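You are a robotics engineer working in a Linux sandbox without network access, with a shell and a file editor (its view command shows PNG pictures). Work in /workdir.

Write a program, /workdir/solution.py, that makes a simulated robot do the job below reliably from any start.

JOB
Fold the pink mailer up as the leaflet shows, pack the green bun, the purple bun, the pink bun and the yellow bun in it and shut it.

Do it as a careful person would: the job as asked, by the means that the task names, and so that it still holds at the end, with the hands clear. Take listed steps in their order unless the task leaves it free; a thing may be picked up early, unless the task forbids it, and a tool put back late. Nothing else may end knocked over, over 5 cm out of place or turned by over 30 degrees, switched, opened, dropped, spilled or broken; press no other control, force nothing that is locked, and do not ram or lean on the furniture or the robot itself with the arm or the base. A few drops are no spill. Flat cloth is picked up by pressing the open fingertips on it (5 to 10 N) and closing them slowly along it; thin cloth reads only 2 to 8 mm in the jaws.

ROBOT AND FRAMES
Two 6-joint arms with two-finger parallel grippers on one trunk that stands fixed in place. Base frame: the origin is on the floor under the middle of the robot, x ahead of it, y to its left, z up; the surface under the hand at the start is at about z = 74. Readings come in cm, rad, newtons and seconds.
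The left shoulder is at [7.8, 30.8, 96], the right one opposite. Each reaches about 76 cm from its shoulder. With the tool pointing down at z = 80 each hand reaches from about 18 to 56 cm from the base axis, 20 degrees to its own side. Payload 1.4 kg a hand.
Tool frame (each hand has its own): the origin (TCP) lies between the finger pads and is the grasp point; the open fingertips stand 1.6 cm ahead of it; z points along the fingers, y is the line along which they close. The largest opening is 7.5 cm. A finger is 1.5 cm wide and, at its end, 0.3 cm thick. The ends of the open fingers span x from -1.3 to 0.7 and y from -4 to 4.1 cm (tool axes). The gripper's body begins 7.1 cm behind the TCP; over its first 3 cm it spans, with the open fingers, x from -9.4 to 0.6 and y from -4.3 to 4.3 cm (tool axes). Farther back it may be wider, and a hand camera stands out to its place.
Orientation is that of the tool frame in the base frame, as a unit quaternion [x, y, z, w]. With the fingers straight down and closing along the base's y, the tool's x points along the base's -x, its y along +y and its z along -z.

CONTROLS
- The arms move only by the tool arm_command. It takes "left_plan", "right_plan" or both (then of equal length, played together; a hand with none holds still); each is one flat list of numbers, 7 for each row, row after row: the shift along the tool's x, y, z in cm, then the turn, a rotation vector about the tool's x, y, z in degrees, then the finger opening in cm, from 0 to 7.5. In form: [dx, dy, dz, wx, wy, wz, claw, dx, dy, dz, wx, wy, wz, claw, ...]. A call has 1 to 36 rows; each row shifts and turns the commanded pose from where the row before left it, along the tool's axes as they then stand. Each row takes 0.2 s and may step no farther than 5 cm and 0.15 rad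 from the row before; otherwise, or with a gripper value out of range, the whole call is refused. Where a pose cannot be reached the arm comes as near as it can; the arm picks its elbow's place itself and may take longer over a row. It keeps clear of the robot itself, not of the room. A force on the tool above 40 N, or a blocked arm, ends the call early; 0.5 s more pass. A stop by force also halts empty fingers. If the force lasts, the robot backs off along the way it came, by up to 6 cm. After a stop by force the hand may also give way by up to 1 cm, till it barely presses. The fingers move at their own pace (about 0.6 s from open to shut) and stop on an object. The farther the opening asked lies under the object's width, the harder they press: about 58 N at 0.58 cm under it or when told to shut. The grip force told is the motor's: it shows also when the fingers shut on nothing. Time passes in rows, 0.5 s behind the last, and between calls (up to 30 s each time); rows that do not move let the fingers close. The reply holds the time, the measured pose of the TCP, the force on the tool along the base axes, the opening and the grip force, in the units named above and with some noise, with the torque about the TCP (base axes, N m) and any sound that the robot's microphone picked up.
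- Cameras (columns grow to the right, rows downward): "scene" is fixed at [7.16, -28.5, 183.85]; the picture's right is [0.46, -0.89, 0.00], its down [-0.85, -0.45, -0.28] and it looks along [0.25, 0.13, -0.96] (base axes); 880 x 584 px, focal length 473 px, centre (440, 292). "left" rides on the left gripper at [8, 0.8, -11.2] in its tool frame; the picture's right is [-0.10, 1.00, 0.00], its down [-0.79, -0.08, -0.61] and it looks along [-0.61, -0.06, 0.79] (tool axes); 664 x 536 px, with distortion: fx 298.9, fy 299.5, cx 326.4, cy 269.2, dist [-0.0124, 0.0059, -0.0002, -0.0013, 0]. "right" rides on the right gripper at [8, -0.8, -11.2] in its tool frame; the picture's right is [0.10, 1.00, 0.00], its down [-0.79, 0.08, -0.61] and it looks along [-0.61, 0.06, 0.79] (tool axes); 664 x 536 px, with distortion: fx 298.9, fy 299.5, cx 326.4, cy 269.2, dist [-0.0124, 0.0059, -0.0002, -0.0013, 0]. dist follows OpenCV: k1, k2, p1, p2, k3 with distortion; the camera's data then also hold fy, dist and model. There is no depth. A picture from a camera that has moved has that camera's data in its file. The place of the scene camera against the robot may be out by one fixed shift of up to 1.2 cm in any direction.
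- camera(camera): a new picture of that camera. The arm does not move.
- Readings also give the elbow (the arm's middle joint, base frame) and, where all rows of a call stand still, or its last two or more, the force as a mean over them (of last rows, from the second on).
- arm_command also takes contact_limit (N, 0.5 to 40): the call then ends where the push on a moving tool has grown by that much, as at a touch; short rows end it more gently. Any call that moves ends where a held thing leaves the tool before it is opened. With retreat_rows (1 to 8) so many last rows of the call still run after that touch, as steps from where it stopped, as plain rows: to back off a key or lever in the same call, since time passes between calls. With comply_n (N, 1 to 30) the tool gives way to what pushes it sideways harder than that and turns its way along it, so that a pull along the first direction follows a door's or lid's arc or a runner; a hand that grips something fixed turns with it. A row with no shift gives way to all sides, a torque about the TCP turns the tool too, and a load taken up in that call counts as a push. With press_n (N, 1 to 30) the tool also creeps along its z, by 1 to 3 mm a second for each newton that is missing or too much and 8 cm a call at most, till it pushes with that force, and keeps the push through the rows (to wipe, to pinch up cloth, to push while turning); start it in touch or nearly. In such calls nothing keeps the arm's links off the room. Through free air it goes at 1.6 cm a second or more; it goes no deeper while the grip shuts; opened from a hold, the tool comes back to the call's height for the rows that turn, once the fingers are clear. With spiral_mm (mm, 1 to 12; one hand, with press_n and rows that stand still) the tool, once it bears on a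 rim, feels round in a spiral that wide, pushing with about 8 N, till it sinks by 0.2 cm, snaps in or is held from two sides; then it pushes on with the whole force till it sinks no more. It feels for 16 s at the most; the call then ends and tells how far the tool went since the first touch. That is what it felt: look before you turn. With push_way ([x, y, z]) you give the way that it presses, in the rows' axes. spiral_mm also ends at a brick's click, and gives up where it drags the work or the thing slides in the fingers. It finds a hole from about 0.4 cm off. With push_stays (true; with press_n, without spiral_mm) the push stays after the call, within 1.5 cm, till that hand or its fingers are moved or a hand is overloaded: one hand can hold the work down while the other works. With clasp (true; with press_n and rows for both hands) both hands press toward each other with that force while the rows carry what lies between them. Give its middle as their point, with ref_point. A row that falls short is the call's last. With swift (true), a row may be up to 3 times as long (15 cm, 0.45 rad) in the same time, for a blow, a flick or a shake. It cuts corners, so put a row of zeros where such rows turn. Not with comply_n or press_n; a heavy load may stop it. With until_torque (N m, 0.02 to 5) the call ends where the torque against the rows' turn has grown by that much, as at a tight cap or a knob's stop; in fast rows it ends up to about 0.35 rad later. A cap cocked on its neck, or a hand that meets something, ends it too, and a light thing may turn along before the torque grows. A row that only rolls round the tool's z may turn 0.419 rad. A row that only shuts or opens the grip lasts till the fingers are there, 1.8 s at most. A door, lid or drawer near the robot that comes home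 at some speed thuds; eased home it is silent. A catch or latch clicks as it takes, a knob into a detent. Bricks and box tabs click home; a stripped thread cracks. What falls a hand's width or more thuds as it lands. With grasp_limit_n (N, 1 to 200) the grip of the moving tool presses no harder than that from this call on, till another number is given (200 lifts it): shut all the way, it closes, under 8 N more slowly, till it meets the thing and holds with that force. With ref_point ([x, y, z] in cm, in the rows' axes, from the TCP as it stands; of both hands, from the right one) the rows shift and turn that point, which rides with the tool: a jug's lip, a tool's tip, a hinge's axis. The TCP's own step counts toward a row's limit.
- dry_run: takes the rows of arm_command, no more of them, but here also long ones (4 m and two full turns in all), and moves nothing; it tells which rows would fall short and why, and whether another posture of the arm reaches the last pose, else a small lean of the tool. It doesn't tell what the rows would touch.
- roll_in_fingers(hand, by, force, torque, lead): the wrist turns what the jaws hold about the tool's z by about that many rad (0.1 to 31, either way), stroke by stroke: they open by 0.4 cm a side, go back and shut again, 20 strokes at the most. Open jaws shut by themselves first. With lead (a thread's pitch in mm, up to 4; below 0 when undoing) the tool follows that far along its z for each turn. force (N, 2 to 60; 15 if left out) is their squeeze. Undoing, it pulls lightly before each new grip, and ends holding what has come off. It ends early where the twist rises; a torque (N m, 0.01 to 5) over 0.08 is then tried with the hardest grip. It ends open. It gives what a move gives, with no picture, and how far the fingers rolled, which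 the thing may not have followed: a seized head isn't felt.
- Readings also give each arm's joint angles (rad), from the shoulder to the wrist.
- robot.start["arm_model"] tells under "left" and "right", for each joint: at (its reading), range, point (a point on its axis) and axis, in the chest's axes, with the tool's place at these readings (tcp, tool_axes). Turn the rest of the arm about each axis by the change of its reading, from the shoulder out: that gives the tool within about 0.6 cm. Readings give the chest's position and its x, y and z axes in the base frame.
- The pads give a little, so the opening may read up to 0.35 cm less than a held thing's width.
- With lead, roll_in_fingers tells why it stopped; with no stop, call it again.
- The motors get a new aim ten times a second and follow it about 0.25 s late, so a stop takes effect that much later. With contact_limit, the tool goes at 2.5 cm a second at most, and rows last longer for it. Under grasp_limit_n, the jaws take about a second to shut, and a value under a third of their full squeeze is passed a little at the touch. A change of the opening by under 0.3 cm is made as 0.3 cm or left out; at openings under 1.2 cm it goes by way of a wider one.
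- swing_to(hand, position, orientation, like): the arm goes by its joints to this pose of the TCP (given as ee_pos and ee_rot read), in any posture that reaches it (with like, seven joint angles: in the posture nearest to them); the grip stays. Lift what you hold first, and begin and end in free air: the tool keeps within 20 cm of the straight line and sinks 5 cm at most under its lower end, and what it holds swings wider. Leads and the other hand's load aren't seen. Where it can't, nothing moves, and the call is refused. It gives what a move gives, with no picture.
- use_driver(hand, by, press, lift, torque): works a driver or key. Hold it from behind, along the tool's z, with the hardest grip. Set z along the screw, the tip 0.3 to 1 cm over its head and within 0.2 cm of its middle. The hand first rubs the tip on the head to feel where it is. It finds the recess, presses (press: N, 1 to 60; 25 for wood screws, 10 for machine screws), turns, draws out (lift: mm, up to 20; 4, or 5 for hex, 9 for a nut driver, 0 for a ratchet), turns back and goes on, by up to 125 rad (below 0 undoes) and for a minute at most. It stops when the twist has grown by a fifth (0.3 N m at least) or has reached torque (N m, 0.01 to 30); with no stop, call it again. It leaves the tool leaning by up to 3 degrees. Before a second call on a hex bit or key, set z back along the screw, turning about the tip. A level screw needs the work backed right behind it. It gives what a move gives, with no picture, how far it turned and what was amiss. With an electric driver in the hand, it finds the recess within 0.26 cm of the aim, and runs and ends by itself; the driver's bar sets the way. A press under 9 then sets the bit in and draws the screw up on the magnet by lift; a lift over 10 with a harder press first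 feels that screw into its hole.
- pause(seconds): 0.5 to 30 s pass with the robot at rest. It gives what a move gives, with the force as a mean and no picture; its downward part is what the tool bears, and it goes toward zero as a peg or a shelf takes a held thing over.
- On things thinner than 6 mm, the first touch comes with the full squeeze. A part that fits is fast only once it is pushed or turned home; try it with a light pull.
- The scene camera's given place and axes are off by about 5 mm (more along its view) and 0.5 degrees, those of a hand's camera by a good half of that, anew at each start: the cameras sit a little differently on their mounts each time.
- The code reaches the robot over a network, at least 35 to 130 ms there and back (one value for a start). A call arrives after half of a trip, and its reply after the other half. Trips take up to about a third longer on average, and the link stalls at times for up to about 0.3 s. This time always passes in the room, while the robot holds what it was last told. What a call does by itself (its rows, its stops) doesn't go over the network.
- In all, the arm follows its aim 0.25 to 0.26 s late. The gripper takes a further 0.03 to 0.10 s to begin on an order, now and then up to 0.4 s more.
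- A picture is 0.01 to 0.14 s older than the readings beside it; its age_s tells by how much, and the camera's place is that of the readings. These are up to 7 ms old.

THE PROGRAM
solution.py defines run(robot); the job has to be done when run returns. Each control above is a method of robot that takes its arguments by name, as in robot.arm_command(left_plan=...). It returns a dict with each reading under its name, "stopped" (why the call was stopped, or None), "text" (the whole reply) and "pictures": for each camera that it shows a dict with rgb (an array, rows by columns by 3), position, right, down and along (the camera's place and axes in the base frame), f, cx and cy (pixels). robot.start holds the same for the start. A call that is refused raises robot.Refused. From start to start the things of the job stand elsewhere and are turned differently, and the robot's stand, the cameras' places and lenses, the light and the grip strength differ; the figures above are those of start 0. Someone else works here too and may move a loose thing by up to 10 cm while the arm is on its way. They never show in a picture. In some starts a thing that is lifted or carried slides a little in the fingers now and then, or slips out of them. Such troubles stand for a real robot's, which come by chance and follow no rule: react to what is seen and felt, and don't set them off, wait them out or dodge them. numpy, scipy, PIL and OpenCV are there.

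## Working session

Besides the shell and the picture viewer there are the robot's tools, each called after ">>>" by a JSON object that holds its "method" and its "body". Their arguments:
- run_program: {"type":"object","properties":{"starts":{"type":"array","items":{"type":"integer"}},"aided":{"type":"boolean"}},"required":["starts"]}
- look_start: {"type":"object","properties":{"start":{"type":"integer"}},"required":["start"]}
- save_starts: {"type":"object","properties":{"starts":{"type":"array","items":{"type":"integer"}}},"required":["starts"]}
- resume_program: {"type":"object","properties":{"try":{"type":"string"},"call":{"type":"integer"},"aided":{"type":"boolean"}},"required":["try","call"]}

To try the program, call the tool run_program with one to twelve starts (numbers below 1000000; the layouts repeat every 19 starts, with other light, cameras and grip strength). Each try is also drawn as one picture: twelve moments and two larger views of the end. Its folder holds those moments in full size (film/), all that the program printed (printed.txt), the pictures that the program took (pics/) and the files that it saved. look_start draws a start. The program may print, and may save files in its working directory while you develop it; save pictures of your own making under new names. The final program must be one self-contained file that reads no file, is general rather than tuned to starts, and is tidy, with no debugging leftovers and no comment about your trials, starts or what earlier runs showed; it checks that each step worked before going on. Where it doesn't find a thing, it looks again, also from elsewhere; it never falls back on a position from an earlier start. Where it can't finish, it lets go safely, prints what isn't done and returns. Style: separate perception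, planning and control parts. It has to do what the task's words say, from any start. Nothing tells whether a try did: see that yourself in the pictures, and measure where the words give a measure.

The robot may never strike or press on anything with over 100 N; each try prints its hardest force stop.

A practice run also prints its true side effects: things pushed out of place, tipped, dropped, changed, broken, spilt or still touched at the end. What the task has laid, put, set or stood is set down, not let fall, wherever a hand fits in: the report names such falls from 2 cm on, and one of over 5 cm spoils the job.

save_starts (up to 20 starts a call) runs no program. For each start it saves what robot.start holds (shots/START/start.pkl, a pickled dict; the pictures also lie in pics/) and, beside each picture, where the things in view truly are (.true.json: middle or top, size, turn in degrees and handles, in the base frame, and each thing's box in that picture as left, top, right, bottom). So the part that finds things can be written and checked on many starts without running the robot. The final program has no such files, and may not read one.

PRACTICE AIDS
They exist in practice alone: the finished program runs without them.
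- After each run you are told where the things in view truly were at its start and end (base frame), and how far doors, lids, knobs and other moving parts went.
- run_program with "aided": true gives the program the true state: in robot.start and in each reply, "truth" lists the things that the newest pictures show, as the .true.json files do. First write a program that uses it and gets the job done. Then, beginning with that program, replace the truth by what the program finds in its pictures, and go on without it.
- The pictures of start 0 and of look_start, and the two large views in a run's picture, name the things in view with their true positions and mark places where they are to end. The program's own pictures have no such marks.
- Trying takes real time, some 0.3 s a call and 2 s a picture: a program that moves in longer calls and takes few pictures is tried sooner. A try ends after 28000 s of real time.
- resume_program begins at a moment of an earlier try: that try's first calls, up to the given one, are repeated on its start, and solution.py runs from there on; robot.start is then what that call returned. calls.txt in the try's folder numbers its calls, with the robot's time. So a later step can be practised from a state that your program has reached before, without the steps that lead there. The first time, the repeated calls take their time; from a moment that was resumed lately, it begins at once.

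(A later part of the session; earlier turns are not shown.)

```bash
cd /workdir/dev; cat src/30_vision.py src/35_room.py
```

```text
# ======================================================================== perception

class View:
    """A picture with its lens, its pose and its colours as log ratios, which shade leaves alone."""

    def __init__(self, name, picture):
        self.name = name
        self.rgb = np.asarray(picture["rgb"])[..., :3]
        self.size = self.rgb.shape[:2]
        self.f = float(picture["f"])
        self.lens = np.array([[self.f, 0, picture["cx"]], [0, picture.get("fy", self.f), picture["cy"]], [0, 0, 1.0]])
        self.dist = np.array(picture.get("dist", np.zeros(5)), float)
        u, _, v = np.linalg.svd(np.stack([picture["right"], picture["down"], picture["along"]], 1))
        self.told = shift(*picture["position"])
        self.told[:3, :3] = u @ v
        self.pose = self.told
        logs = np.log(cv2.GaussianBlur(self.rgb.astype(np.float32), (0, 0), 0.8) + 6)
        self.red, self.blue, self.light = logs[..., 0] - logs[..., 1], logs[..., 2] - logs[..., 1], logs.mean(2)
        self.read = self.card = self.pink = self.wood = self.dull = self.paper = None

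    def rays(self, pixels):
        flat = cv2.undistortPoints(np.asarray(pixels, float).reshape(-1, 1, 2), self.lens, self.dist)[:, 0]
        return np.c_[flat, np.ones(len(flat))]

    def project(self, points, pose=None):
        """Pixels and depths of points given in the base frame."""
        local = apply(inverse(self.pose if pose is None else pose), points)
        depth = np.maximum(local[..., 2], 1e-3)
        x, y = np.clip(local[..., 0] / depth, -3, 3), np.clip(local[..., 1] / depth, -3, 3)
        k1, k2, p1, p2, k3 = self.dist
        r2 = x * x + y * y
        gain = 1 + r2 * (k1 + r2 * (k2 + r2 * k3))
        x, y = x * gain + 2 * p1 * x * y + p2 * (r2 + 2 * x * x), y * gain + p1 * (r2 + 2 * y * y) + 2 * p2 * x * y
        return np.stack([self.lens[0, 0] * x + self.lens[0, 2], self.lens[1, 1] * y + self.lens[1, 2]], -1), local[..., 2]

    def holds(self, pixels, border=4):
        return ((pixels > border) & (pixels < np.array(self.size[::-1]) - 1 - border)).all(-1)

    def card_colour(self):
        """The card's colour in this picture, or None if there is next to none of it."""
        pink = (self.red > 0.16) & (self.red < 0.6) & (self.blue > -0.19) & (self.light > np.log(70))
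        if pink.sum() < 1500:
            return None
        return [float(np.median(layer[pink])) for layer in (self.red, self.blue, self.light)]

    def classify(self, card):
        """Mark card, table top and the dull grey of the robot, given the card's colour."""
        self.card = card
        red, blue, light = self.red - card[0], self.blue - card[1], self.light - card[2]
        pink = np.exp(-(np.maximum(np.maximum(-red, red - 0.15), 0) / 0.13) ** 4 - (blue / 0.17) ** 4)
        self.pink = (pink * np.clip((light + 1.2) / 0.3, 0, 1)).astype(np.float32)
        self.wood = ((blue < -0.22) & (red > -0.25)).astype(np.float32)
        self.dull = ((red < -0.15) & (blue > -0.22) & (light < -0.45)).astype(np.float32)
        self.paper = ((red < -0.17) & (blue > -0.22) & (light > -0.1)).astype(np.float32)

    def card_mask(self):
        colour = self.card_colour()
        if colour is None:
            return np.zeros(self.size, np.uint8)
        mask = (np.hypot(self.red - colour[0], self.blue - colour[1]) < 0.14) & (self.light > colour[2] - 0.75)
        return cv2.morphologyEx(mask.astype(np.uint8), cv2.MORPH_OPEN, np.ones((3, 3)))


def sample(layer, pixels):
    return map_coordinates(layer, [pixels[..., 1], pixels[..., 0]], order=1, mode="nearest")


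def meet_level(camera, rays, height):
    """Where rays of a camera meet a level plane, and their depths."""
    way = rays @ camera[:3, :3].T
    depth = (height - camera[2, 3]) / np.minimum(way[:, 2], -0.05)
    return camera[:3, 3] + way * depth[:, None], depth


def card_border(view):
    """Points on the border of the card's pink face, but for where the grey hand hides it."""
    colour, mask = view.card_colour(), view.card_mask()
    _, labels, stats, _ = cv2.connectedComponentsWithStats(mask)
    mask = np.isin(labels, 1 + np.flatnonzero(stats[1:, cv2.CC_STAT_AREA] > 1000)).astype(np.uint8)
    rims = [c[:, 0] for c in cv2.findContours(mask, cv2.RETR_LIST, cv2.CHAIN_APPROX_NONE)[0] if len(c) > 12]
    if not rims:
        return np.zeros((0, 2))
    points = np.vstack(rims).astype(float)
    points = points[view.holds(points)]
    down, across = np.gradient(cv2.GaussianBlur(mask.astype(np.float32), (0, 0), 1.5))
    outward = -np.c_[sample(across, points), sample(down, points)]
    outward /= np.linalg.norm(outward, axis=1)[:, None] + 1e-9
    steps = np.arange(-3, 3.01, 0.25)
    bright = cv2.GaussianBlur(view.rgb[..., 0].astype(np.float32) + view.rgb[..., 2], (0, 0), 0.7)
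    profile = sample(bright, points[:, None] + steps[:, None] * outward[:, None])
    fall = np.maximum(profile[:, :-2] - profile[:, 2:], 0) ** 3 + 1e-6
    points = points + outward * ((fall * steps[1:-1]).sum(1) / fall.sum(1))[:, None]
    beyond = points + 5 * outward
    grey = (sample(view.red, beyond) < colour[0] - 0.15) & (sample(view.light, beyond) < colour[2] - 0.45)
    return points[~grey & (profile[:, 2] > 1.15 * profile[:, -3])]


def search_blank(views):
    """Rough place of the flat blank from one or more pictures, or None."""
    cell = 0.5
    xs, ys = np.arange(-15, 100, cell), np.arange(-85, 85, cell)
    ground = np.stack(np.meshgrid(xs, ys, [TABLE + CARD], indexing="ij"), -1)[:, :, 0]
    votes = np.zeros(ground.shape[:2], np.float32)
    for view in views:
        colour = view.card_colour()
        if colour is not None:
            wood = (view.blue < colour[1] - 0.2) & (view.red > 0.08)
            pixels, depth = view.project(ground)
            votes += sample(view.card_mask().astype(np.float32) - wood, pixels) * (view.holds(pixels) & (depth > 1))
    reach = np.arange(-32, 32.01, cell)
    patch = np.stack(np.meshgrid(reach, reach, [0], indexing="ij"), -1)[:, :, 0]
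    best = (0.0, None)
    for yaw in range(-90, 91, 2):
        distance = BLANK.distance(apply(turn("z", -yaw), patch))
        stencil = ((distance < 0) * 1.0 - ((distance > 0) & (distance < 3))).astype(np.float32)
        score = cv2.matchTemplate(np.clip(votes, -1, 1), stencil, cv2.TM_CCORR) / np.abs(stencil).sum()
        i, j = np.unravel_index(score.argmax(), score.shape)
        if score[i, j] > best[0]:
            best = (float(score[i, j]), on_table(xs[i] + 32, ys[j] + 32, yaw))
    return best[1]


def fit_camera_to_blank(view, blank, rough):
    """The camera pose that puts the card's border on the flat blank's outline.

    Returns the pose, its covariance and the share of the border that fits.
    """
    border = card_border(view)
    if len(border) < 150:
        return view.pose, None, 0.0
    rays = view.rays(border[::max(1, len(border) // 700)])
    first = inverse(blank) @ view.pose

    def miss(camera):
        points, depth = meet_level(camera, rays, CARD)
        return BLANK.distance(points) * view.f / depth

    def refine(camera):
        x = np.zeros(6)
        for scale, stiffness in ((8, 4), (3, 1.5), (1.2, 0.3), (0.6, 0.1)):
            fit = least_squares(lambda y: np.r_[miss(camera @ twist(y)), y * stiffness], x, loss="cauchy",
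                                f_scale=scale, ftol=1e-4, max_nfev=25)
            x = fit.x
        camera = camera @ twist(x)
        return float(np.mean(np.abs(miss(camera)) < 1.0)), camera, fit.jac

    guesses = [first]
    if rough:
        steps = np.arange(-8, 8.1, 2)
        tried = [first @ twist((0, 0, 0, a, b, c)) for a in steps for b in steps for c in steps[1:-1:2]]
        tried.sort(key=lambda camera: np.minimum(np.abs(miss(camera)), 12).mean())
        guesses += tried[:4]
    share, camera, slope = max((refine(g) for g in guesses), key=lambda found: found[0])
    return blank @ camera, 4.0 * np.linalg.inv(slope.T @ slope + 1e-6 * np.eye(6)), share


FINGERTIPS = np.array([(0.66, -3.86, TIP), (0.66, 3.86, TIP)])


def find_fingertips(views, mount):
    """Image-plane places of the ends of both open fingers, seen against the card or the table."""
    coloured = np.max([cv2.GaussianBlur(v.rgb[..., 0].astype(np.float32), (0, 0), 0.6) / np.exp(v.card_colour()[2])
                       for v in views], axis=0)
    found = []
    for u, v in np.round(views[0].project(FINGERTIPS, mount)[0]).astype(int):
        patch = cv2.resize(coloured[v - 25:v + 30, u - 30:u + 30], None, fx=4, fy=4, interpolation=cv2.INTER_LINEAR)
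        dark = patch < np.percentile(patch, 3) + 0.5 * (np.percentile(patch, 60) - np.percentile(patch, 3))
        _, labels, stats, _ = cv2.connectedComponentsWithStats(dark.astype(np.uint8))
        rows, columns = np.nonzero(labels == 1 + stats[1:, cv2.CC_STAT_AREA].argmax())
        if rows.min() < 8 or rows.max() < patch.shape[0] - 2:
            return None
        end = rows < rows.min() + 12
        found.append((u - 30 + (columns[end].mean() - 1.5) / 4, v - 25 + (rows.min() - 2) / 4))
    return views[0].rays(found)[:, :2]


# ======================================================================== planning: what is in the way

class Solid:
    """A union of convex parts, each given by its corners."""

    def __init__(self, parts):
        planes = [np.unique(ConvexHull(p).equations.round(5), axis=0) for p in parts]
        self.starts = np.cumsum([0] + [len(p) for p in planes[:-1]])
        self.planes = np.vstack(planes)
        self.corners = np.vstack(parts)

    def distance(self, points):
        """Distance of each point, below 0 inside (a little too small beyond the edges)."""
        heights = self.planes[:, :3] @ points.T + self.planes[:, 3:]
        return np.maximum.reduceat(heights, self.starts, axis=0).min(0)


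def _finger():
    """One finger in the tool's frame with its pad at y = 0, from slices (z, least x, thickness)."""
    slices = [(TIP, -1.3, 0.3), (-1.3, -3.6, 0.95), (-3.0, -6.0, 1.7), (-4.2, -9.2, 2.6), (-6.6, -9.9, 2.6)]
    rings = [block((x, 0.65), (0, thick), [z]) for z, x, thick in slices]
    return Solid([np.vstack(pair) for pair in zip(rings, rings[1:])])


FINGER = _finger()
PALM = Solid([block((-9.4, 0.6), (-4.3, 4.3), (-7.1, -9.0)), block((-7.6, -1.2), (-3.2, 3.2), (-9.0, -20.0)),
              block((-9.5, -7.6), (-2, 2), (-9.0, -10.5)), block((-1.2, 8.0), (-1.2, 1.2), (-11.6, -12.6)),
              apply(shift(8.45, 0, -12) @ turn("y", -38), block((-1.2, 1.2), (-2.0, 2.0), (-1.2, 1.2)))])
SHOULDER = np.array([(5.8 * cosd(a), 5.8 * sind(a), z) for a in range(0, 360, 45) for z in (-10, 6)])
PLATE = Solid([block((-12, 16.2), (-43.5, 43.5), (79, 86.3)), block((2, 8), (-3, 3), (86, 190))] + [apply(arm_foot(h), SHOULDER) for h in HANDS])
PAD = 0.17


def hand_corners(width):
    finger = FINGER.corners + (0, width / 2 + PAD, 0)
    return np.vstack([PALM.corners, finger, finger * (1, -1, 1)])


def arm_balls(frames):
    """Centres and radii of balls that cover the arm behind the hand."""
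    chains = [(1, (0, 0, 0), (0, 0, 26.4), 4.8, 5), (2, (-6, 0, 0), (-6, 0, 24.5), 4.2, 7), (3, (-2, 0, 7.4), (-8, 0, 7.4), 4.0, 3)]
    centres = np.vstack([apply(frames[i], np.linspace(a, b, n)) for i, a, b, _, n in chains])
    return centres, np.concatenate([[radius] * n for *_, radius, n in chains])


def hand_balls(pose, width):
    """Rough cover of the hand, for keeping the two hands apart."""
    y = width / 2 + 1
    balls = np.array([(-0.5, s * (y - 0.6), 0.3, 1.6) for s in (1, -1)] + [(-2, s * y, -2.5, 2.8) for s in (1, -1)]
                     + [(x, s * max(y, 2), -6, 3.3) for s in (1, -1) for x in (-1.7, -7.3)]
                     + [(-4.4, 0, z, 4.0) for z in (-10, -13.5, -17)] + [(3, 0, -11.8, 2.0), (8.2, 0, -11.8, 2.6)])
    return apply(pose, balls[:, :3]), balls[:, 3]


def gap_to_points(pose, width, points, fingers=True):
    """Least distance from the hand to any of the points; card between the pads doesn't count."""
    local = apply(inverse(pose), points)
    local = local[(np.abs(local - (0, 0, -9)) < (13, 10, 14)).all(1)]
    if not len(local):
        return 3.0
    gap = PALM.distance(local).min()
    local[:, 1] = np.abs(local[:, 1]) - width / 2 - PAD
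    local = local[(local[:, 1] > (0.25 if width < 1 else -3)) | (local[:, 2] < -6.6)]
    return min(gap, FINGER.distance(local).min()) if fingers and len(local) else gap


def gap_to_balls(centres, radii, points, sizes=0.0):
    square = (centres ** 2).sum(1)[:, None] + (points ** 2).sum(1) - 2 * centres @ points.T
    if np.isscalar(sizes):
        return float((np.sqrt(np.maximum(square.min(1), 0)) - radii).min()) - sizes
    return float((np.sqrt(np.maximum(square, 0)) - radii[:, None] - sizes).min())


def whole_arm_balls(frames, width):
    return tuple(np.concatenate(pair) for pair in zip(arm_balls(frames), hand_balls(frames[-1], width)))


def joint_margin(q):
    return -90.0 if q is None else float(np.degrees(np.minimum(q - JOINT_LOW, JOINT_HIGH - q).min()))


class Room:
    """What one arm has to keep clear of: the table, the robot's own stand and other arm, and things given as points."""

    def __init__(self, cal, points, other_arm=None, load=0.0):
        self.cal, self.points, self.other_arm, self.load = cal, points, other_arm, load

    def gaps(self, q, width):
        frames = self.cal.frames(q)
        pose = frames[-1]
        centres, radii = whole_arm_balls(frames, width)
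        corners, as_read = hand_corners(width), arm_frames(self.cal.hand, q)
        gaps = {"table": min(apply(pose, corners)[:, 2].min(), (centres[:15, 2] - radii[:15]).min(), pose[2, 3] - 0.6 * self.load) - TABLE,
                "stand": min(PLATE.distance(apply(as_read[-1], corners)).min() - 1.0,
                             (PLATE.distance(whole_arm_balls(as_read, width)[0][5:]) - radii[5:]).min()),
                "hand": gap_to_points(pose, width, self.points),
                "arm": gap_to_balls(centres[:15], radii[:15], self.points)}
        if self.load:
            gaps["load"] = gap_to_balls(pose[None, :3, 3], self.load, self.points)
        if self.other_arm is not None:
            gaps["other arm"] = gap_to_balls(centres, radii, *self.other_arm) - 1.0
        return gaps

    def gap(self, q, width):
        return min(self.gaps(q, width).values())

    def _free(self, a, b, width, ends, safe):
        """The postures and their gaps along a straight joint-space line, or None if it isn't free."""
        span = float(np.abs(b - a) @ (45, 45, 35, 25, 20, 12)) + 1e-9
        way, s = [], 0.0
        while True:
            q = a + (b - a) * s
            gap = self.gap(q, width)
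            need = min([safe] + [g - 0.2 + 4 * np.linalg.norm(q - end) for end, g in ends])
            if gap < need:
                return None
            way.append((q, gap))
            if s == 1.0:
                return way
            s = min(1.0, s + float(np.clip(1.5 * gap, 1.0, 4.0)) / span)

    def _detours(self, q):
        pose = self.cal.frames(q)[-1]
        inward = np.r_[0.4 * ((30, 32 * SIDE[self.cal.hand]) - pose[:2, 3]), 14]
        tried = [shift(0, 0, up) @ pose @ shift(0, 0, -back) for up, back in ((5, 0), (11, 0), (20, 0), (0, 2), (0, 5), (0, 10), (3, 3), (8, 8))]
        tried += [shift(*inward) @ pose, shift(-7, 0, 8) @ pose, shift(0, 8 * SIDE[self.cal.hand], 7) @ pose]
        return [self.cal.joints_for(p) for p in tried]

    def route(self, begin, end, width):
        """Postures, each with its gap, along a free way between two postures; None if none is found."""
        for safe in (2.5, 1.4, 0.6):
            way = self._route(begin, end, width, safe)
            if way is not None:
                return way
        return None

    def _route(self, begin, end, width, safe):
        ends = [(q, self.gap(q, width)) for q in (begin, end)]
        direct = self._free(begin, end, width, ends, safe)
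        if direct is not None:
            return direct
        hand, random = self.cal.hand, np.random.default_rng(0)
        nodes = self._detours(begin) + self._detours(end) + self._detours((begin + end) / 2)
        nodes += [self.cal.joints_for(place((x, y * SIDE[hand], 104), aim((0.4, 0, -1), (-1, 0, 0)))) for x, y in ((30, 42), (34, 22))]
        edges = {}
        for _ in range(4):
            nodes = [q for q in nodes if joint_margin(q) > 1 and self.gap(q, width) > 0.4 * safe]
            points = np.array([begin, end] + nodes)
            lengths = np.linalg.norm(points[:, None] - points, axis=2) + 0.05
            while True:
                for (i, j), way in edges.items():
                    lengths[i, j] *= way is not None
                before = dijkstra(lengths, indices=0, return_predecessors=True)[1]
                path = [1]
                while path[-1] > 0:
                    path.append(before[path[-1]])
                if path[-1] < 0:
                    break
                steps = list(zip(path[:0:-1], path[-2::-1]))
                for i, j in sorted(steps, key=lambda step: step[1] != 1):
                    if (i, j) not in edges:
                        edges[i, j] = self._free(points[i], points[j], width, ends, safe)
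                    if edges[i, j] is None:
                        break
                else:
                    return [stop for step in steps for stop in edges[step]]
            nodes += [q + random.normal(0, 0.3, 6) for q in (begin, end, (begin + end) / 2) for _ in range(8)]
        return None
```

```bash
cd /workdir/dev; cat src/37_plan.py
```

```text
# ======================================================================== planning: holds and places

def rest_after(peak):
    """The angle to which a crease springs back after it has been held at this one."""
    return 0.625 * (peak - 6)


def between(a, b, count):
    """States of the mailer from just after a up to b."""
    return [Mailer(blend(a.pose, b.pose, s), {n: a.angles[n] + s * (b.angles[n] - a.angles[n]) for n in SHAPES})
            for s in np.arange(1, count + 1) / count]


def mirrored(hand, x, y, yaw):
    """A place on the table that is given for the right hand."""
    return on_table(x, -SIDE[hand] * y, -SIDE[hand] * yaw)


class Grip:
    """A hand's hold on both faces of a flap, given on the flat blank for the right hand."""

    def __init__(self, hand, panel, point, way, camera_way):
        flip = np.array([1, -SIDE[hand], 1])
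        self.hand, self.panel = hand, panel
        self.local = place(flip * (*point, CARD / 2), aim(flip * (*way, 0), flip * (*camera_way, 0)))

    def pose(self, mailer):
        return mailer.frame(self.panel) @ self.local


def ear_grip(hand, wall, slant=38, high=4.25, out=3.5):
    """From the side, slanting down toward the wall's crease, with the camera on that crease's side."""
    x = 1 if wall == "back" else -1
    return Grip(hand, "%s %s ear" % (hand, wall), (x * (HALF_DEPTH + high), -12.5 - out), (-x * sind(slant), cosd(slant)), (-x, 0))


def scoop_grip(hand):
    """On a back ear that has only just left the table."""
    return ear_grip(hand, "back", 20, 3.25, 3.2)


def wall_grip(hand, slant=10, along=9.3):
    """From above on the front wall, toward the hand's own end."""
    return Grip(hand, "front", (-HALF_DEPTH - 4.9, -along), (cosd(slant), sind(slant)), (0, -1))


def wing_grip(hand, slant=42):
    """From the side, slanting down, with the camera below."""
    return Grip(hand, hand + " wing", (17.4, -15.4), (-sind(slant), cosd(slant)), (-1, 0))


def tuck_grip(hand, slant=65):
    """From the side, slanting down, with the camera above."""
    return Grip(hand, "tuck", (25.6, -9.4), (-cosd(slant), sind(slant)), (0, 1))


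def upright(hand, roll=0, forward=0, inward=0):
    """Tool pointing down, rolled so that its camera goes outward, with its tip leaning forward and inward."""
    s = SIDE[hand]
    return turn("x", -s * inward) @ turn("y", -forward) @ aim((0, 0, -1), (-cosd(roll), s * sind(roll), 0))


def parked(hand):
    return place((27, 42 * SIDE[hand], 98), upright(hand))


class World:
    """What is known of the things on the table, and how well a move would fit among them. Packed buns are in the mailer's frame."""
    AMPLE = 1.5

    def __init__(self, cal):
        self.cal = cal
        self.mailer = None
        self.leaflet = np.zeros((0, 3))
        self.table_edge, self.table_sides = 26.0, dict.fromkeys(HANDS, 54.0)
        self.buns, self.packed = {}, {}

    def things(self, without=()):
        return np.vstack([self.leaflet] + [bun.dots() for name, bun in self.buns.items() if name not in without])

    def arm(self, hand, pose, width):
        q = self.cal[hand].joints_for(pose)
        return None if q is None else whole_arm_balls(self.cal[hand].frames(q), width)

    def hand_score(self, hand, mailer, pose, width=0.0, other_arm=None, touching=False, without=()):
        """About the least room (cm) that the arm has; ten degrees to a joint's end count as one cm."""
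        q = self.cal[hand].joints_for(pose)
        margin = joint_margin(q)
        if margin < -10:
            return margin / 10
        card = mailer.dots(without)
        card = card[apply(inverse(pose), card)[:, 2] < (-1.5 if touching else -0.5)]
        packed = [bun.moved(mailer.pose).dots() for bun in self.packed.values()]
        gaps = Room(self.cal[hand], np.vstack([card, self.things(without), *packed]), other_arm).gaps(q, width)
        gaps["hand"] += 1.0
        gaps["table"] += 2.0 if touching else 0.5
        return min(self.AMPLE, margin / 10, *gaps.values())

    def best_pose(self, hand, poses, width, other_arm, touching=False):
        """The first of the poses that has the most room, after its score."""
        scored = [(self.hand_score(hand, self.mailer, pose, width, other_arm, touching) - 0.01 * i, pose) for i, pose in enumerate(poses)]
        return max(scored, key=lambda found: found[0])

    def least_hiding(self, hand, eye, points):
        """A resting pose in which the arm hides few of these points from an eye."""
        ways = (points - eye) / np.linalg.norm(points - eye, axis=1)[:, None]

        def hidden(pose):
            centres, radii = self.arm(hand, pose, 7.5)
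            off = ((centres - eye) ** 2).sum(1)[:, None] - ((centres - eye) @ ways.T) ** 2
            return (off < (radii[:, None] + 1) ** 2).any(0).mean()

        poses = [parked(hand)] + [place((x, y * SIDE[hand], 97), upright(hand)) for x, y in ((8, 49), (-2, 46), (24, 6))]
        return poses[int(np.argmin([hidden(pose) + 0.05 * i for i, pose in enumerate(poses)]))]

    def reach_score(self, hand, mailer, poses, other_arm=None):
        """The same for a hand whose room at the mailer itself doesn't depend on where that stands."""
        card, room, scores = mailer.dots()[::3], Room(self.cal[hand], self.things(), other_arm), [self.AMPLE]
        for pose in poses:
            q = self.cal[hand].joints_for(pose)
            scores.append(joint_margin(q) / 10)
            if scores[-1] > -1:
                gaps = dict(room.gaps(q, 2.0), table=self.AMPLE)
                scores += [*gaps.values(), gap_to_balls(*arm_balls(self.cal[hand].frames(q)), card)]
        return min(scores)

    def stand_score(self, mailer):
        """The least room (cm) between the mailer and the other things or the table's edge."""
        dots = mailer.dots()[::2]
        base = apply(mailer.pose, DOTS["base"][:4])
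        near = cKDTree(self.things()).query(dots, distance_upper_bound=4)[0].min() - 1.0
        near = min(near, Solid([np.vstack([self.leaflet, self.leaflet - (0, 0, 20)])]).distance(dots).min() - 1.0)
        return min(self.AMPLE, near, PLATE.distance(dots).min(), base[:, 0].min() - self.table_edge + 1.5)

    def best_stand(self, hand, wish, score):
        """The place near the wished one (given for the right hand) that `score` likes best."""
        def rated(change):
            return score(mirrored(hand, *(np.array(wish) + change))) - 0.02 * np.linalg.norm(change * (1, 0.7, 0.4))

        change = np.zeros(3)
        for step in (4.0, 2.0, 2.0, 1.0, 1.0):
            steps = [np.array(s) * (1, 2, 3) * step for s in itertools.product((0, -1, 1), repeat=3) if np.abs(s).sum() < 3]
            change = max((change + s for s in steps), key=rated)
        note("stand", np.array(wish), np.array(wish) + change, "%.2f" % score(mirrored(hand, *(np.array(wish) + change))))  # DEV
        return mirrored(hand, *(np.array(wish) + change))

    def held_score(self, grip, states, approach=0.0):
        """Room for a hand that holds a flap through these states, and for its way to the first."""
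        wing = [grip.hand + " wing"] * ("back" in grip.panel)
        scores = [min(self.hand_score(grip.hand, m, grip.pose(m), without=wing), self.stand_score(m)) for m in states]
        if approach:
            scores.append(self.hand_score(grip.hand, states[0], grip.pose(states[0]) @ shift(0, 0, -approach), 3.0))
        return min(scores)


POKE_WIDTH, POKE_LEAN, SCOOP_ANGLE, SCOOP_WIDTH = 5.0, 8.0, 48.0, 2.4


def poke_pose(hand, mailer, out, height):
    """The outer finger's tip beside the back ear's end, `out` from the ear's crease."""
    s = SIDE[hand]
    return mailer.pose @ place((7.9, s * (12.5 + out), height), upright(hand, inward=POKE_LEAN), (0, s * (POKE_WIDTH / 2 + PAD), TIP))


def scoop_poses(grip, mailer):
    """Beside the raised ear, and with the ear between the fingers."""
    pose = grip.pose(mailer.folded({grip.panel: SCOOP_ANGLE}))
    return shift(*mailer.pose[:3, :3] @ (0, 4 * SIDE[grip.hand], 0)) @ pose, pose


def pressing_poses(hand, mailer, spots, rolls=(0, 40, 90, -40)):
    """The fingertips on the flat card."""
    for (x, y), roll, forward in itertools.product(spots, rolls, (0, 18)):
        if roll == 0 or forward == 0:
            yield mailer.pose @ place((x, y, CARD), upright(hand, roll, forward), (0.65 * (forward > 0), 0, TIP))


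def plan_scoop(world, hand):
    """The room that this hand has for scooping its back ear up, and the pose in which the other holds the blank meanwhile."""
    mailer, helper = world.mailer, OTHER[hand]
    beside, around = scoop_poses(scoop_grip(hand), mailer)
    poses = (poke_pose(hand, mailer, 5.5, 2.5), poke_pose(hand, mailer, 5.5, 0), shift(0, 0, 2) @ beside, around)
    room = min(world.hand_score(hand, mailer, pose, POKE_WIDTH, touching=True) for pose in poses)
    score, hold = world.best_pose(helper, pressing_poses(helper, mailer, [(7.9, y * SIDE[helper]) for y in (7, 3)]), 4.0,
                                  world.arm(hand, poke_pose(hand, mailer, 3, 0), 5.0), touching=True)
    return min(room, score) + 0.01 * SIDE[hand] * yaw_of(mailer.pose), hand, hold


def lift_states(grip, mailer, peak):
    return [mailer.folded({"back": a, grip.panel: SCOOP_ANGLE - a / 5}) for a in (0, peak / 2, peak)]


def crease_states(grip, mailer, peak):
    """On the way to a deep fold the held ear is bent back a little, which keeps the hand off the table."""
    wall = HINGES[grip.panel][0]
    return [mailer.folded({wall: a, grip.panel: -14 * np.clip((a - peak + 40) / 40, 0, 1)}) for a in (90, peak - 32, peak - 16, peak)]


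PUSHES = {"back ear": ((7.15, 15.7), (104, 50), (50, 50)), "front ear": ((-7.15, 15.7), (55, 58), (70, 47)),
          "wing": ((16.6, 15.6), (100, 45), (45, 40))}
SHUT_TIPS = block((-1.3, 0.65), (-0.47, 0.47), [TIP])


def handed(hand, pose):
    """A pose that is given for the right hand, mirrored for the left."""
    flip = np.diag([1, -SIDE[hand], 1, 1])
    return flip @ pose @ flip


def touch_pose(frame, spot, attitude, lead):
    """The shut fingertips against a panel's outer face, at a spot given on the flat blank, or by `lead` beyond."""
    attitude, middle = shift(*-attitude[:3, 3]) @ attitude, SHUT_TIPS.mean(0)
    ahead = (apply(attitude, SHUT_TIPS - middle) @ frame[:3, 2]).max()
    return place(apply(frame, (*spot, lead - ahead)), attitude, middle)


def push_pose(hand, mailer, kind, angle, lead=0.0):
    """On an ear or a wing that is folded by this angle. The table gives the spot, and the tool's heading and slope at first and last."""
    flap, share = hand + " " + kind, np.clip(angle / 150, 0, 1)
    (x, y), first, last = PUSHES[kind]
    heading, slope = (1 - share, share) @ np.array([first, last])
    attitude = handed(hand, turn("z", heading) @ aim((cosd(slope), 0, -sind(slope)), (0, 0, -1)) @ turn("z", 108))
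    return touch_pose(mailer.folded({flap: angle}).frame(flap), (x, SIDE[hand] * y), mailer.pose @ attitude, lead)


ON_LID, ON_TUCK, OFF_MIDDLE = 3.1, 3.8, 2.0


def backstop_pose(hand, mailer, lead=0.0):
    """The shut fingertips against the back wall, from the hand's own side."""
    attitude = handed(hand, turn("z", 108) @ aim((cosd(23), 0, -sind(23)), (0, 0, -1)) @ turn("z", 96))
    return touch_pose(mailer.frame("back"), (HALF_DEPTH + 4.8, (OFF_MIDDLE - 0.5) * SIDE[hand]), mailer.pose @ attitude, lead)


def ridge_point(mailer, lid, tuck, beyond):
    """A point on the outer face of the tuck, `beyond` its crease, or on the lid for a distance below 0."""
    state = Mailer(np.eye(4), dict(mailer.angles, lid=lid, tuck=tuck))
    return apply(state.frame("tuck" if beyond > 0 else "lid"), (21.41 + beyond, 0, 0))


def ridge_tip(hand, beyond, opening):
    """The edge of the front fingertip in the tool's frame, or of the rear one for a distance below 0."""
    return -0.3, -np.sign(beyond) * SIDE[hand] * (opening / 2 + PAD), TIP


def ridge_row(hand, mailer, lid, tuck, beyond, lean, opening):
    """The fingers astride the tuck's crease: the front tip is on that point of the tuck, or the rear one on the lid."""
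    point = ridge_point(mailer, lid, tuck, beyond) - (0, SIDE[hand] * OFF_MIDDLE, 0)
    return mailer.pose @ place(point, upright(hand, 90, lean), ridge_tip(hand, beyond, opening)), opening


def wedge_row(hand, mailer, lid, tuck, clear=0.0):
    """The front tip on the tuck, and the rear one so much clear of the lid."""
    span = ridge_point(mailer, lid, tuck, -ON_LID) + clear * np.array([cosd(lid), 0, sind(lid)]) - ridge_point(mailer, lid, tuck, ON_TUCK)
    return ridge_row(hand, mailer, lid, tuck, ON_TUCK, np.degrees(np.arctan2(span[2], span[0])), np.linalg.norm(span) - 2 * PAD)


def closing_rows(hand, mailer):
    """The way that shuts the lid: (pose, opening, the fingertip that steers: 1 for the front one, -1 for the rear one, 0 for none)."""
    rows = [(*ridge_row(hand, mailer, lid, tuck, ON_TUCK, lean, 6.5), 1) for lid, tuck, lean in ((0, 42, 10), (5, 52, 6), (14, 63, 2), (21, 74, -2))]
    rows += [(*wedge_row(hand, mailer, *row), 1) for row in ((25, 82, 1.0), (28, 88, 0.8), (30, 94, 0.5), (32, 100, 0.2), (33, 105, 0))]
    rows += [(*wedge_row(hand, mailer, *row), -1) for row in ((35, 110), (40, 112), (46, 113), (52, 113), (58, 113))]
    return rows + [(*ridge_row(hand, mailer, lid, 0, -ON_LID, lean, opening), -1 * (lid < 85)) for lid, lean, opening in
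                   ((63, 35, 3.7), (68, 32, 3.7), (73, 22, 3.9), (78, 10, 4.2), (84, 4, 4.4), (89, 0, 4.4), (93, 0, 4.4))]


def end_state(hand, mailer, outer, rolled):
    """The mailer with one end's outer wall raised and its inner wall rolled over by so much in all."""
    return mailer.folded({hand + " outer": outer, hand + " top": rolled / 2, hand + " inner": rolled / 2})


def end_push_row(hand, mailer, outer, rolled, reach, lean, along=-0.5):
    """The shut fingertips under the inner wall, `reach` beyond its crease."""
    s = SIDE[hand]
    point = apply(inverse(mailer.pose) @ end_state(hand, mailer, outer, rolled).frame(hand + " inner"), (along, s * (19.8 + reach), 0))
    return mailer.pose @ place(point, upright(hand, 0, 28, lean), (-0.3, -s * 0.47, TIP)), 0.0


def roll_row(hand, mailer, outer, rolled, reach, along=-0.5):
    """One fingertip on the inner wall, `reach` beyond its crease, and the other on the outer wall."""
    s = SIDE[hand]
    inner = apply(inverse(mailer.pose) @ end_state(hand, mailer, outer, rolled).frame(hand + " inner"), (along, s * (19.8 + reach), 0))
    low = min(4.3, inner[2])
    inward, up = HALF_LENGTH + CARD / 2 + low * cosd(outer) - s * inner[1], inner[2] - low * sind(outer)
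    lean = np.degrees(np.arctan2(up, inward))
    span = np.hypot(inward, up) - 0.4 * sind(lean)
    return mailer.pose @ place(inner, upright(hand, 0, 28, lean), (-0.3, -s * (span / 2 + 0.3 * sind(lean)), TIP)), span


ROLL = ((82, 40, 4.4), (84, 55, 4.4), (85, 75, 4.4), (85, 95, 4.4), (85, 110, 4.5), (85, 125, 4.7), (86, 140, 5.0), (87, 155, 5.3),
        (88, 162, 5.3))


def ears_pose(hand, mailer, height):
    """The fingers astride both ears of the hand's own end."""
    return mailer.pose @ place((-0.3, SIDE[hand] * 12.5, height), upright(hand, 0, 35))


def seat_pose(hand, mailer, height):
    """The shut fingertips over the top of a rolled end wall."""
    return mailer.pose @ place((0, SIDE[hand] * 12.3, height), upright(hand, 0, 28), (0.65, 0, TIP))


def watch_poses(hand, point):
    """Places from which the hand's camera has the point well in view."""
    for around, height, far in itertools.product((50, 70, 30, 90), (24, 30), (20, 14)):
        way = np.array([cosd(around), -SIDE[hand] * sind(around), 0])
        yield place(point - far * way + (0, 0, height), aim(0.45 * way + (0, 0, -1), -way))
```

```bash
cd /workdir/dev; cat src/40_control.py src/50_hands.py
```

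```text
# ======================================================================== control

class Rig:
    """Both arms, driven by true poses in the base frame."""
    ROWS_PER_CALL = 36

    def __init__(self, robot):
        self.robot = robot
        self.state = robot.start
        self.aim = {h: self.read(h) for h in HANDS}
        self.opening = {h: float(min(7.5, self.width(h))) for h in HANDS}
        self.mounts = {h: inverse(self.read(h)) @ View(h, robot.start["pictures"][h]).told for h in HANDS}
        self.cal, self.clicks = {}, 0
        self.start_afresh()

    def start_afresh(self):
        """Forget all that was learnt about the arms and the cameras."""
        self.cal.update({h: Calibration(h, self.mounts[h]) for h in HANDS})
        self.trim = {h: np.zeros(3) for h in HANDS}
        self.card_colour, self.scene_pose = {}, None

    def read(self, hand):
        pose = shift(*self.state[hand + "_ee_pos"])
        pose[:3, :3] = Rotation.from_quat(self.state[hand + "_ee_rot"]).as_matrix()
        return pose

    def at(self, hand):
        """Where the tool truly is."""
        return self.cal[hand].true(self.read(hand))

    def goal(self, hand):
        """Where the tool is meant to be: its aim, less the trim that makes up for the soft joints."""
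        return shift(*-self.trim[hand]) @ self.cal[hand].true(self.aim[hand])

    def lag(self, hand):
        """How far the tool is held off its goal."""
        return self.at(hand)[:3, 3] - self.goal(hand)[:3, 3]

    def force(self, hand):
        return np.array(self.state.get(hand + "_mean force", self.state[hand + "_ft_force"]), float)

    def width(self, hand):
        return float(self.state[hand + "_width"])

    def look(self, camera):
        view = View(camera, self.robot.camera(camera=camera)["pictures"][camera])
        if camera in HANDS:
            cal = self.cal[camera]
            view.read = view.told @ inverse(cal.nominal_mount)
            view.pose = cal.true(view.read) @ cal.mount()
        elif self.scene_pose is not None:
            view.pose = self.scene_pose
        if camera in self.card_colour:
            view.classify(self.card_colour[camera])
        return view

    def rows(self, hand, poses, opening=None, step=3.0, swing=7.0, rest=0):
        """Rows (pose, opening) through the given poses, at most `step` cm and `swing` degrees each."""
        opening = self.opening[hand] if opening is None else opening
        last, rows = self.goal(hand), []
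        for pose in [poses] if isinstance(poses, np.ndarray) else poses:
            change = untwist(inverse(last) @ pose)
            count = max(1, int(np.ceil(max(np.linalg.norm(change[:3]) / step, np.linalg.norm(change[3:]) / swing) - 0.01)))
            rows += [(blend(last, pose, (i + 1) / count), opening) for i in range(count)]
            last = pose
        return rows + [(last, opening)] * rest

    def route_rows(self, hand, way, opening):
        """Rows along a route: long ones in the open and short ones near things."""
        poses = [self.cal[hand].frames(q)[-1] for q, _ in way]
        costs = [0.0]
        for a, b, (_, gap) in zip(poses, poses[1:], way[1:]):
            change = untwist(inverse(a) @ b)
            pace = float(np.clip(0.35 + 0.25 * gap, 0.35, 1.0))
            costs.append(costs[-1] + 1e-6 + max(np.linalg.norm(change[:3]) / 4.4, np.linalg.norm(change[3:]) / 7.8) / pace)
        joints = np.array([q for q, _ in way])
        stops = np.linspace(0, costs[-1], int(costs[-1]) + 2)[1:]
        joints = np.stack([np.interp(stops, costs, column) for column in joints.T], 1)
        return self.rows(hand, [self.cal[hand].frames(q)[-1] for q in joints], opening, step=4.8, swing=8.4)

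    def play(self, plans, holding=True, **options):
        """Play rows for one or both hands. A stop is a setback, but not that of a hand that isn't meant to hold."""
        count = max(len(rows) for rows in plans.values())
        left = {hand: rows + rows[-1:] * (count - len(rows)) for hand, rows in plans.items()}
        while any(left.values()):
            call, aims = {}, {}
            for hand, rows in left.items():
                flat, last = [], self.aim[hand]
                for pose, self.opening[hand] in rows[:self.ROWS_PER_CALL]:
                    step = untwist(inverse(last) @ self.cal[hand].read_for(shift(*self.trim[hand]) @ pose))
                    step = np.round(step / max(1, np.linalg.norm(step[:3]) / 4.95, np.linalg.norm(step[3:]) / 8.55), 4)
                    flat += [*map(float, step), round(float(np.clip(self.opening[hand], 0, 7.5)), 3)]
                    last = last @ twist(step)
                call[hand + "_plan"], aims[hand] = flat, last
            self.state, played = self.robot.arm_command(**call, **options), self.ROWS_PER_CALL
            self.aim.update(aims)
            self.clicks += len(re.findall(r"^heard.*click", self.state["text"], re.M))
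            for hand in HANDS:
                fell_short = hand + " hand out of reach" in self.state["text"]
                if fell_short or (self.state["stopped"] and hand in plans):
                    miss, self.aim[hand] = np.linalg.norm((self.aim[hand] - self.read(hand))[:3, 3]), self.read(hand)
                    if fell_short and miss > 2.0 and not self.state["stopped"]:
                        raise FellShort("the %s hand fell short" % hand)
            if self.state["stopped"]:
                row = re.search(r"stopped in row (\d+).*left the tool", self.state["text"])
                if holding or not row:
                    raise Setback("the arm was stopped: %s" % self.state["stopped"])
                played = max(1, int(row.group(1)) - 1)
            left = {hand: rows[played:] for hand, rows in left.items()}

    def retrim(self, hand, axes=(0, 0, 1)):
        """In free air: from the next move on, aim off by as much as the tool now lags along these axes."""
        self.trim[hand] = np.clip(self.trim[hand] - self.lag(hand), -1.5, 1.5) * axes

    def settle(self, hand, within=0.15):
        """In free air: trim the aim till the tool is at its goal."""
        pose = self.goal(hand)
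        for _ in range(3):
            if np.linalg.norm(self.lag(hand)) > within:
                self.retrim(hand, (1, 1, 1))
                self.move(hand, pose)

    def move(self, hand, poses, opening=None, step=3.0, swing=7.0, rest=0, **options):
        self.play({hand: self.rows(hand, poses, opening, step, swing, rest)}, **options)

    def nudge(self, hand, by, **options):
        self.move(hand, shift(*by) @ self.goal(hand), **options)

    def blended(self, hand, rows, step=1.0, swing=5.0):
        """Short rows through the given ones (pose, opening), with the opening changing evenly on the way."""
        fine, (last, width) = [], (self.goal(hand), self.opening[hand])
        for pose, opening in rows:
            change = untwist(inverse(last) @ pose)
            count = int(max(np.linalg.norm(change[:3]) / step, np.linalg.norm(change[3:]) / swing, abs(opening - width) / step)) + 1
            fine += [(blend(last, pose, s), width + s * (opening - width)) for s in np.arange(1, count + 1) / count]
            last, width = pose, opening
        return fine

    def follow(self, hand, rows, step=1.0, swing=5.0):
        self.play({hand: self.blended(hand, rows, step, swing)}, holding=False)

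    def wait(self, seconds):
        self.state = self.robot.pause(seconds=seconds)

    def touch_down(self, hand, pose):
        """Go down onto what is expected at this pose. Returns how much higher it was met."""
        for depth in (0.5, 0.9, 1.3):
            self.move(hand, [shift(0, 0, 0.4) @ pose, shift(0, 0, -depth) @ pose][depth > 0.5:], step=1.5, rest=1)
            if self.lag(hand)[2] > 0.25:
                return self.at(hand)[2, 3] - pose[2, 3]
        raise Setback("the fingers met nothing to bear on")


# ======================================================================== the job

class Hands:
    """Looking, and moving about among the things."""

    def __init__(self, robot):
        self.rig = Rig(robot)
        self.world = World(self.rig.cal)
        self.idle, self.grips = set(HANDS), {}

    @property
    def mailer(self):
        return self.world.mailer

    @mailer.setter
    def mailer(self, mailer):
        self.world.mailer = mailer

    def unblock_scene(self, points):
        """Put each arm where it hides the fewest of these points from the scene camera."""
        eye = self.rig.robot.start["pictures"]["scene"]["position"]
        for hand in HANDS:
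            self.go(hand, self.world.least_hiding(hand, eye, points), 7.5)
            self.idle.add(hand)

    def find_blank(self, cameras):
        views = [self.rig.look(camera) for camera in cameras]
        blank = search_blank(views)
        if blank is None:
            raise Setback("the mailer was not found")
        self.mailer = Mailer(blank)
        return views

    def survey(self):
        """Find the flat blank, the leaflet and the table's edge in the scene picture."""
        rig, world = self.rig, self.world
        rig.start_afresh()
        self.find_blank(CAMERAS)
        self.unblock_scene(self.mailer.dots())
        scene, = self.find_blank(["scene"])
        rig.card_colour["scene"] = scene.card_colour()
        scene.classify(rig.card_colour["scene"])
        for _ in range(2):
            fit = Fit([scene], self.mailer, {}, place_spread=(3, 3, 5))
            self.mailer, scene.pose = fit.mailer, fit.cameras[0]
        if fit.share()[0] < 0.5:
            raise Setback("the flat mailer was not made out")
        rig.scene_pose = scene.pose
        world.leaflet = leaflet_dots(find_leaflet([scene])[0])
        world.table_edge, world.table_sides = find_table([scene])
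        note("survey", pose3(self.mailer.pose), fit.share(), "leaflet", world.leaflet[[0, 432]], "edge", world.table_edge)  # DEV

    def calibrate(self):
        """Look at the flat blank from several postures to learn each arm's errors."""
        rig, blank = self.rig, self.mailer.pose
        x, y = np.clip(blank[:2, 3], (30, -14), (38, 14))
        postures = [((2, 16, 22), (0.1, -0.1), 10), ((2, 16, 10), (0.0, -0.1), 90), ((-2, 12, 8), (0.1, -0.7), 85),
                    ((9, 14, 9), (0.5, -0.4), 30), ((3, 24, 8), (-0.2, 0.1), 0), ((3, 14, 9), (-0.1, -0.5), 0),
                    ((8, 18, 12), (0.2, 0.0), 50)]
        seen = {h: [] for h in HANDS}
        for h in HANDS:
            self.park(h)
        for (dx, dy, dz), (lean_x, lean_y), roll in postures:
            plans = {}
            for h in HANDS:
                s = SIDE[h]
                attitude = aim((lean_x, s * lean_y, -1), (-cosd(roll), s * sind(roll), 0))
                plans[h] = rig.rows(h, place((x + dx, y + s * dy, TABLE + dz), attitude), step=4, swing=8)
            rig.play(plans)
            for h in HANDS:
                view = rig.look(h)
                camera, covariance, share = fit_camera_to_blank(view, blank, len(rig.cal[h].views) < 3)
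                note("cal", h, share, untwist(inverse(view.pose) @ camera))  # DEV
                if share > 0.55:
                    rig.cal[h].add(view.read, camera, covariance)
                    seen[h].append(view)
        rig.play({h: rig.rows(h, [shift(0, 0, 6) @ rig.goal(h), parked(h)], step=4) for h in HANDS})
        self.unblock_scene(self.mailer.dots())
        self.observe(["scene"])
        moved, self.mailer = untwist(inverse(blank) @ self.mailer.pose), Mailer(blank)
        note("blank moved", moved)  # DEV
        if np.linalg.norm(moved[:2]) > 0.4 or abs(moved[5]) > 1:
            raise Setback("the mailer was moved")
        for h in HANDS:
            cal = rig.cal[h]
            if len(seen[h]) < 4:
                raise Setback("the %s camera did not make out the flat mailer" % h)
            rig.card_colour[h] = np.median([view.card_colour() for view in seen[h]], axis=0)
            tips = find_fingertips(seen[h], cal.mount())
            if tips is not None:
                cal.fingertips = (FINGERTIPS, tips)
                cal.solve()
            note("x", cal.x)  # DEV

    def other_arm(self, hand):
        other = OTHER[hand]
        return self.world.arm(other, self.rig.goal(other), self.rig.opening[other])

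    def go(self, hand, pose, opening=None, load=0.0):
        """Move to a pose by a free way, with a load of this radius."""
        rig, cal = self.rig, self.rig.cal[hand]
        opening = rig.opening[hand] if opening is None else opening
        self.idle.discard(hand)
        self.make_room(hand, [pose])
        room = Room(cal, np.vstack([self.mailer.dots(), self.world.things()]), self.other_arm(hand), load)
        begin, end = cal.joints_for(rig.goal(hand)), cal.joints_for(pose)
        begin = arm_joints(hand, rig.read(hand)) if begin is None else begin
        way = None if joint_margin(end) < 1 else room.route(begin, end, BUN if load else max(opening, rig.opening[hand]))
        if way is None:
            note("no way", hand, joint_margin(end), end is not None and room.gaps(end, opening), room.gaps(begin, opening))  # DEV
            raise Setback("no free way for the %s hand" % hand)
        rig.play({hand: rig.route_rows(hand, way, opening)}, holding=bool(load))
        rig.retrim(hand)

    def stand_by(self, hand):
        """Take the hand out of the way, to where its camera sees the mailer."""
        poses = watch_poses(hand, apply(self.mailer.pose, (0, 6 * SIDE[hand], 3)))
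        self.go(hand, self.world.best_pose(hand, poses, 3.0, self.other_arm(hand))[1], 3.0)
        self.idle.add(hand)

    def park(self, hand):
        self.go(hand, parked(hand))
        self.idle.add(hand)

    def make_room(self, hand, poses, states=()):
        """Park the other hand if it stands by where this one, or the mailer, is about to pass."""
        other = OTHER[hand]
        if other in self.idle:
            balls = self.other_arm(hand)
            arms = [arm for arm in (self.world.arm(hand, pose, 7.5) for pose in poses) if arm is not None]
            if min([gap_to_balls(*balls, *arm) - 1.5 for arm in arms] + [gap_to_balls(*balls, m.dots()[::3]) for m in states] + [9]) < 2.0:
                self.park(other)

    def observe(self, cameras, scans=(), loose=2.0):
        """Bring the model up to date from new pictures, trying the states of each scan."""
        views = [self.rig.look(camera) for camera in cameras]
        spreads = {name: 0.5 if name.endswith(("top", "inner", "outer")) and abs(angle) < 1 else loose
                   for name, angle in self.mailer.angles.items() if name not in self.mailer.locked()}
        spreads["base"] = 4.0 if self.mailer.angles["base"] > 3 else 0.1
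        spreads.update({name: 8.0 for scan in scans for name in scan[0]})
        fit = self.fit(views, self.mailer, spreads, scans)
        if fit.share()[0] < 0.55:
            found = self.fit(views, search_mailer(views, self.mailer), spreads, scans)
            fit = max(fit, found, key=lambda f: f.support.sum())
        report(self, views, fit)  # DEV
        if fit.share()[0] < 0.4:
            raise Setback("the mailer was not made out")
        self.mailer = fit.mailer
        return fit

    @staticmethod
    def fit(views, mailer, spreads, scans):
        for _ in range(2):
            for scan in scans:
                mailer = best_of_scan(views, mailer, scan)
            fit = Fit(views, mailer, spreads)
            mailer = fit.mailer
        return fit

    def hold_down(self, hand, pose, width):
        """Press the open fingertips on the flat card."""
        self.go(hand, shift(0, 0, 2.5) @ pose, width)
        higher = self.rig.touch_down(hand, pose)
        self.rig.move(hand, shift(0, 0, higher - 0.7) @ pose)
        show(self, hand, "hold %.2f" % higher)  # DEV

    def lift_off(self, hand):
        self.rig.nudge(hand, (0, 0, 3.5))

    def pinch(self, grip):
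        """Shut the fingers on a flap."""
        hand = grip.hand
        self.rig.move(hand, self.rig.goal(hand), 0.0, rest=3, grasp_limit_n=200)
        show(self, hand, "pinch %.2f" % self.rig.width(hand))  # DEV
        if not 0.08 < self.rig.width(hand) < 0.7:
            raise Setback("the %s hand missed a flap" % hand)
        self.grips[hand] = grip

    def take(self, grip, opening=3.0, back=4.0, bend=(), scans=(), cameras=()):
        """Take hold of a flap that stands free. Shutting the fingers changes the creases by `bend`."""
        def held():
            return self.mailer.folded({name: self.mailer.angles[name] + by for name, by in bend})

        hand = grip.hand
        self.go(hand, grip.pose(held()) @ shift(0, 0, -back), opening)
        self.observe([hand, *cameras], scans)
        self.rig.move(hand, [grip.pose(held()) @ shift(0, 0, -back), grip.pose(held())], step=1.5)
        self.rig.settle(hand, 0.25)
        self.pinch(grip)
        self.mailer = held()
        return grip

    def take_best(self, grips):
        """Take whichever of these holds has the most room."""
        return self.take(max(grips, key=lambda grip: self.world.held_score(grip, [self.mailer], 4.0)))

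    def let_go(self, hand, opening=3.0, back=4.0):
        pose = self.rig.goal(hand)
        self.grips.pop(hand, None)
        with contextlib.suppress(FellShort):
            self.rig.play({hand: [(pose, opening)] * 2 + self.rig.rows(hand, pose @ shift(0, 0, -back), opening, step=1.5)}, holding=False)

    def lead(self, grip, states, press=0.0, pace=1.0):
        """Lead the held flap through these states of the mailer."""
        path = [self.mailer]
        for state in states:
            change = untwist(inverse(grip.pose(path[-1])) @ grip.pose(state))
            path += between(path[-1], state, int(max(np.linalg.norm(change[:3]) / 1.5, np.linalg.norm(change[3:]) / 5) / pace) + 1)
        poses = [shift(0, 0, -press) @ grip.pose(m) for m in path[1:]]
        self.make_room(grip.hand, poses[::-2], path[::-2])
        self.rig.move(grip.hand, poses)
        self.mailer = path[-1]
        show(self, grip.hand, "led w %.2f" % self.rig.width(grip.hand))  # DEV
        if self.rig.width(grip.hand) < 0.08:
            raise Setback("a flap slipped from the %s hand" % grip.hand)

    def carry(self, grip, wish, score):
        """Slide the mailer, with its creases at rest, to the best place near the wished one, or else near where it is."""
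        rig, hand, here = self.rig, grip.hand, self.mailer.pose
        wish = wish or (here[0, 3], -SIDE[hand] * here[1, 3], -SIDE[hand] * yaw_of(here))
        stand = self.world.best_stand(hand, wish, lambda pose: score(self.mailer.moved(pose)))
        held = inverse(rig.at(hand)) @ here
        self.lead(grip, [self.mailer.moved(stand)], press=-0.1)
        there = rig.at(hand) @ held
        self.mailer = self.mailer.moved(on_table(*there[:2, 3], yaw_of(there)))

    def steady(self, hand, *how):
        """Hold the mailer by its front wall, with the other hand out of the way."""
        grip = wall_grip(hand, *how)
        if hand in self.grips and np.allclose(self.grips[hand].local, grip.local):
            return self.grips[hand]
        self.release_all()
        return self.take(grip, 2.6, 4.5)

    def present(self, grip, poses, wish=None, folds=({},), staying=True, own_poses=lambda mailer: []):
        """Bring the mailer to where the other hand reaches `poses(mailer)` well, and hold it down or leave it there."""
        world = self.world

        def score(m):
            held = grip.pose(m)
            own = [held, held @ shift(0, 0, -5)] + own_poses(m)
            return min(world.stand_score(m), *(world.reach_score(grip.hand, m.folded(f), own) for f in folds),
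                       world.reach_score(OTHER[grip.hand], m, poses(m), world.arm(grip.hand, held, 0.0) if staying else None))

        if not self.mailer.locked():
            self.lead(grip, [self.mailer.folded({"front": 88})])
        self.carry(grip, wish, score)
        if staying:
            self.lead(grip, [self.mailer], press=0.3)
        else:
            self.release_all()
            self.observe(CAMERAS)

    def release_all(self):
        for grip in list(self.grips.values()):
            self.lead(grip, [self.mailer])
            self.let_go(grip.hand, 2.2, 4.5)
            self.stand_by(grip.hand)

    def expect(self, crease, least):
        if self.mailer.angles[crease] < least:
            raise Setback("the crease of the %s stands at only %.0f degrees" % (crease, self.mailer.angles[crease]))
```

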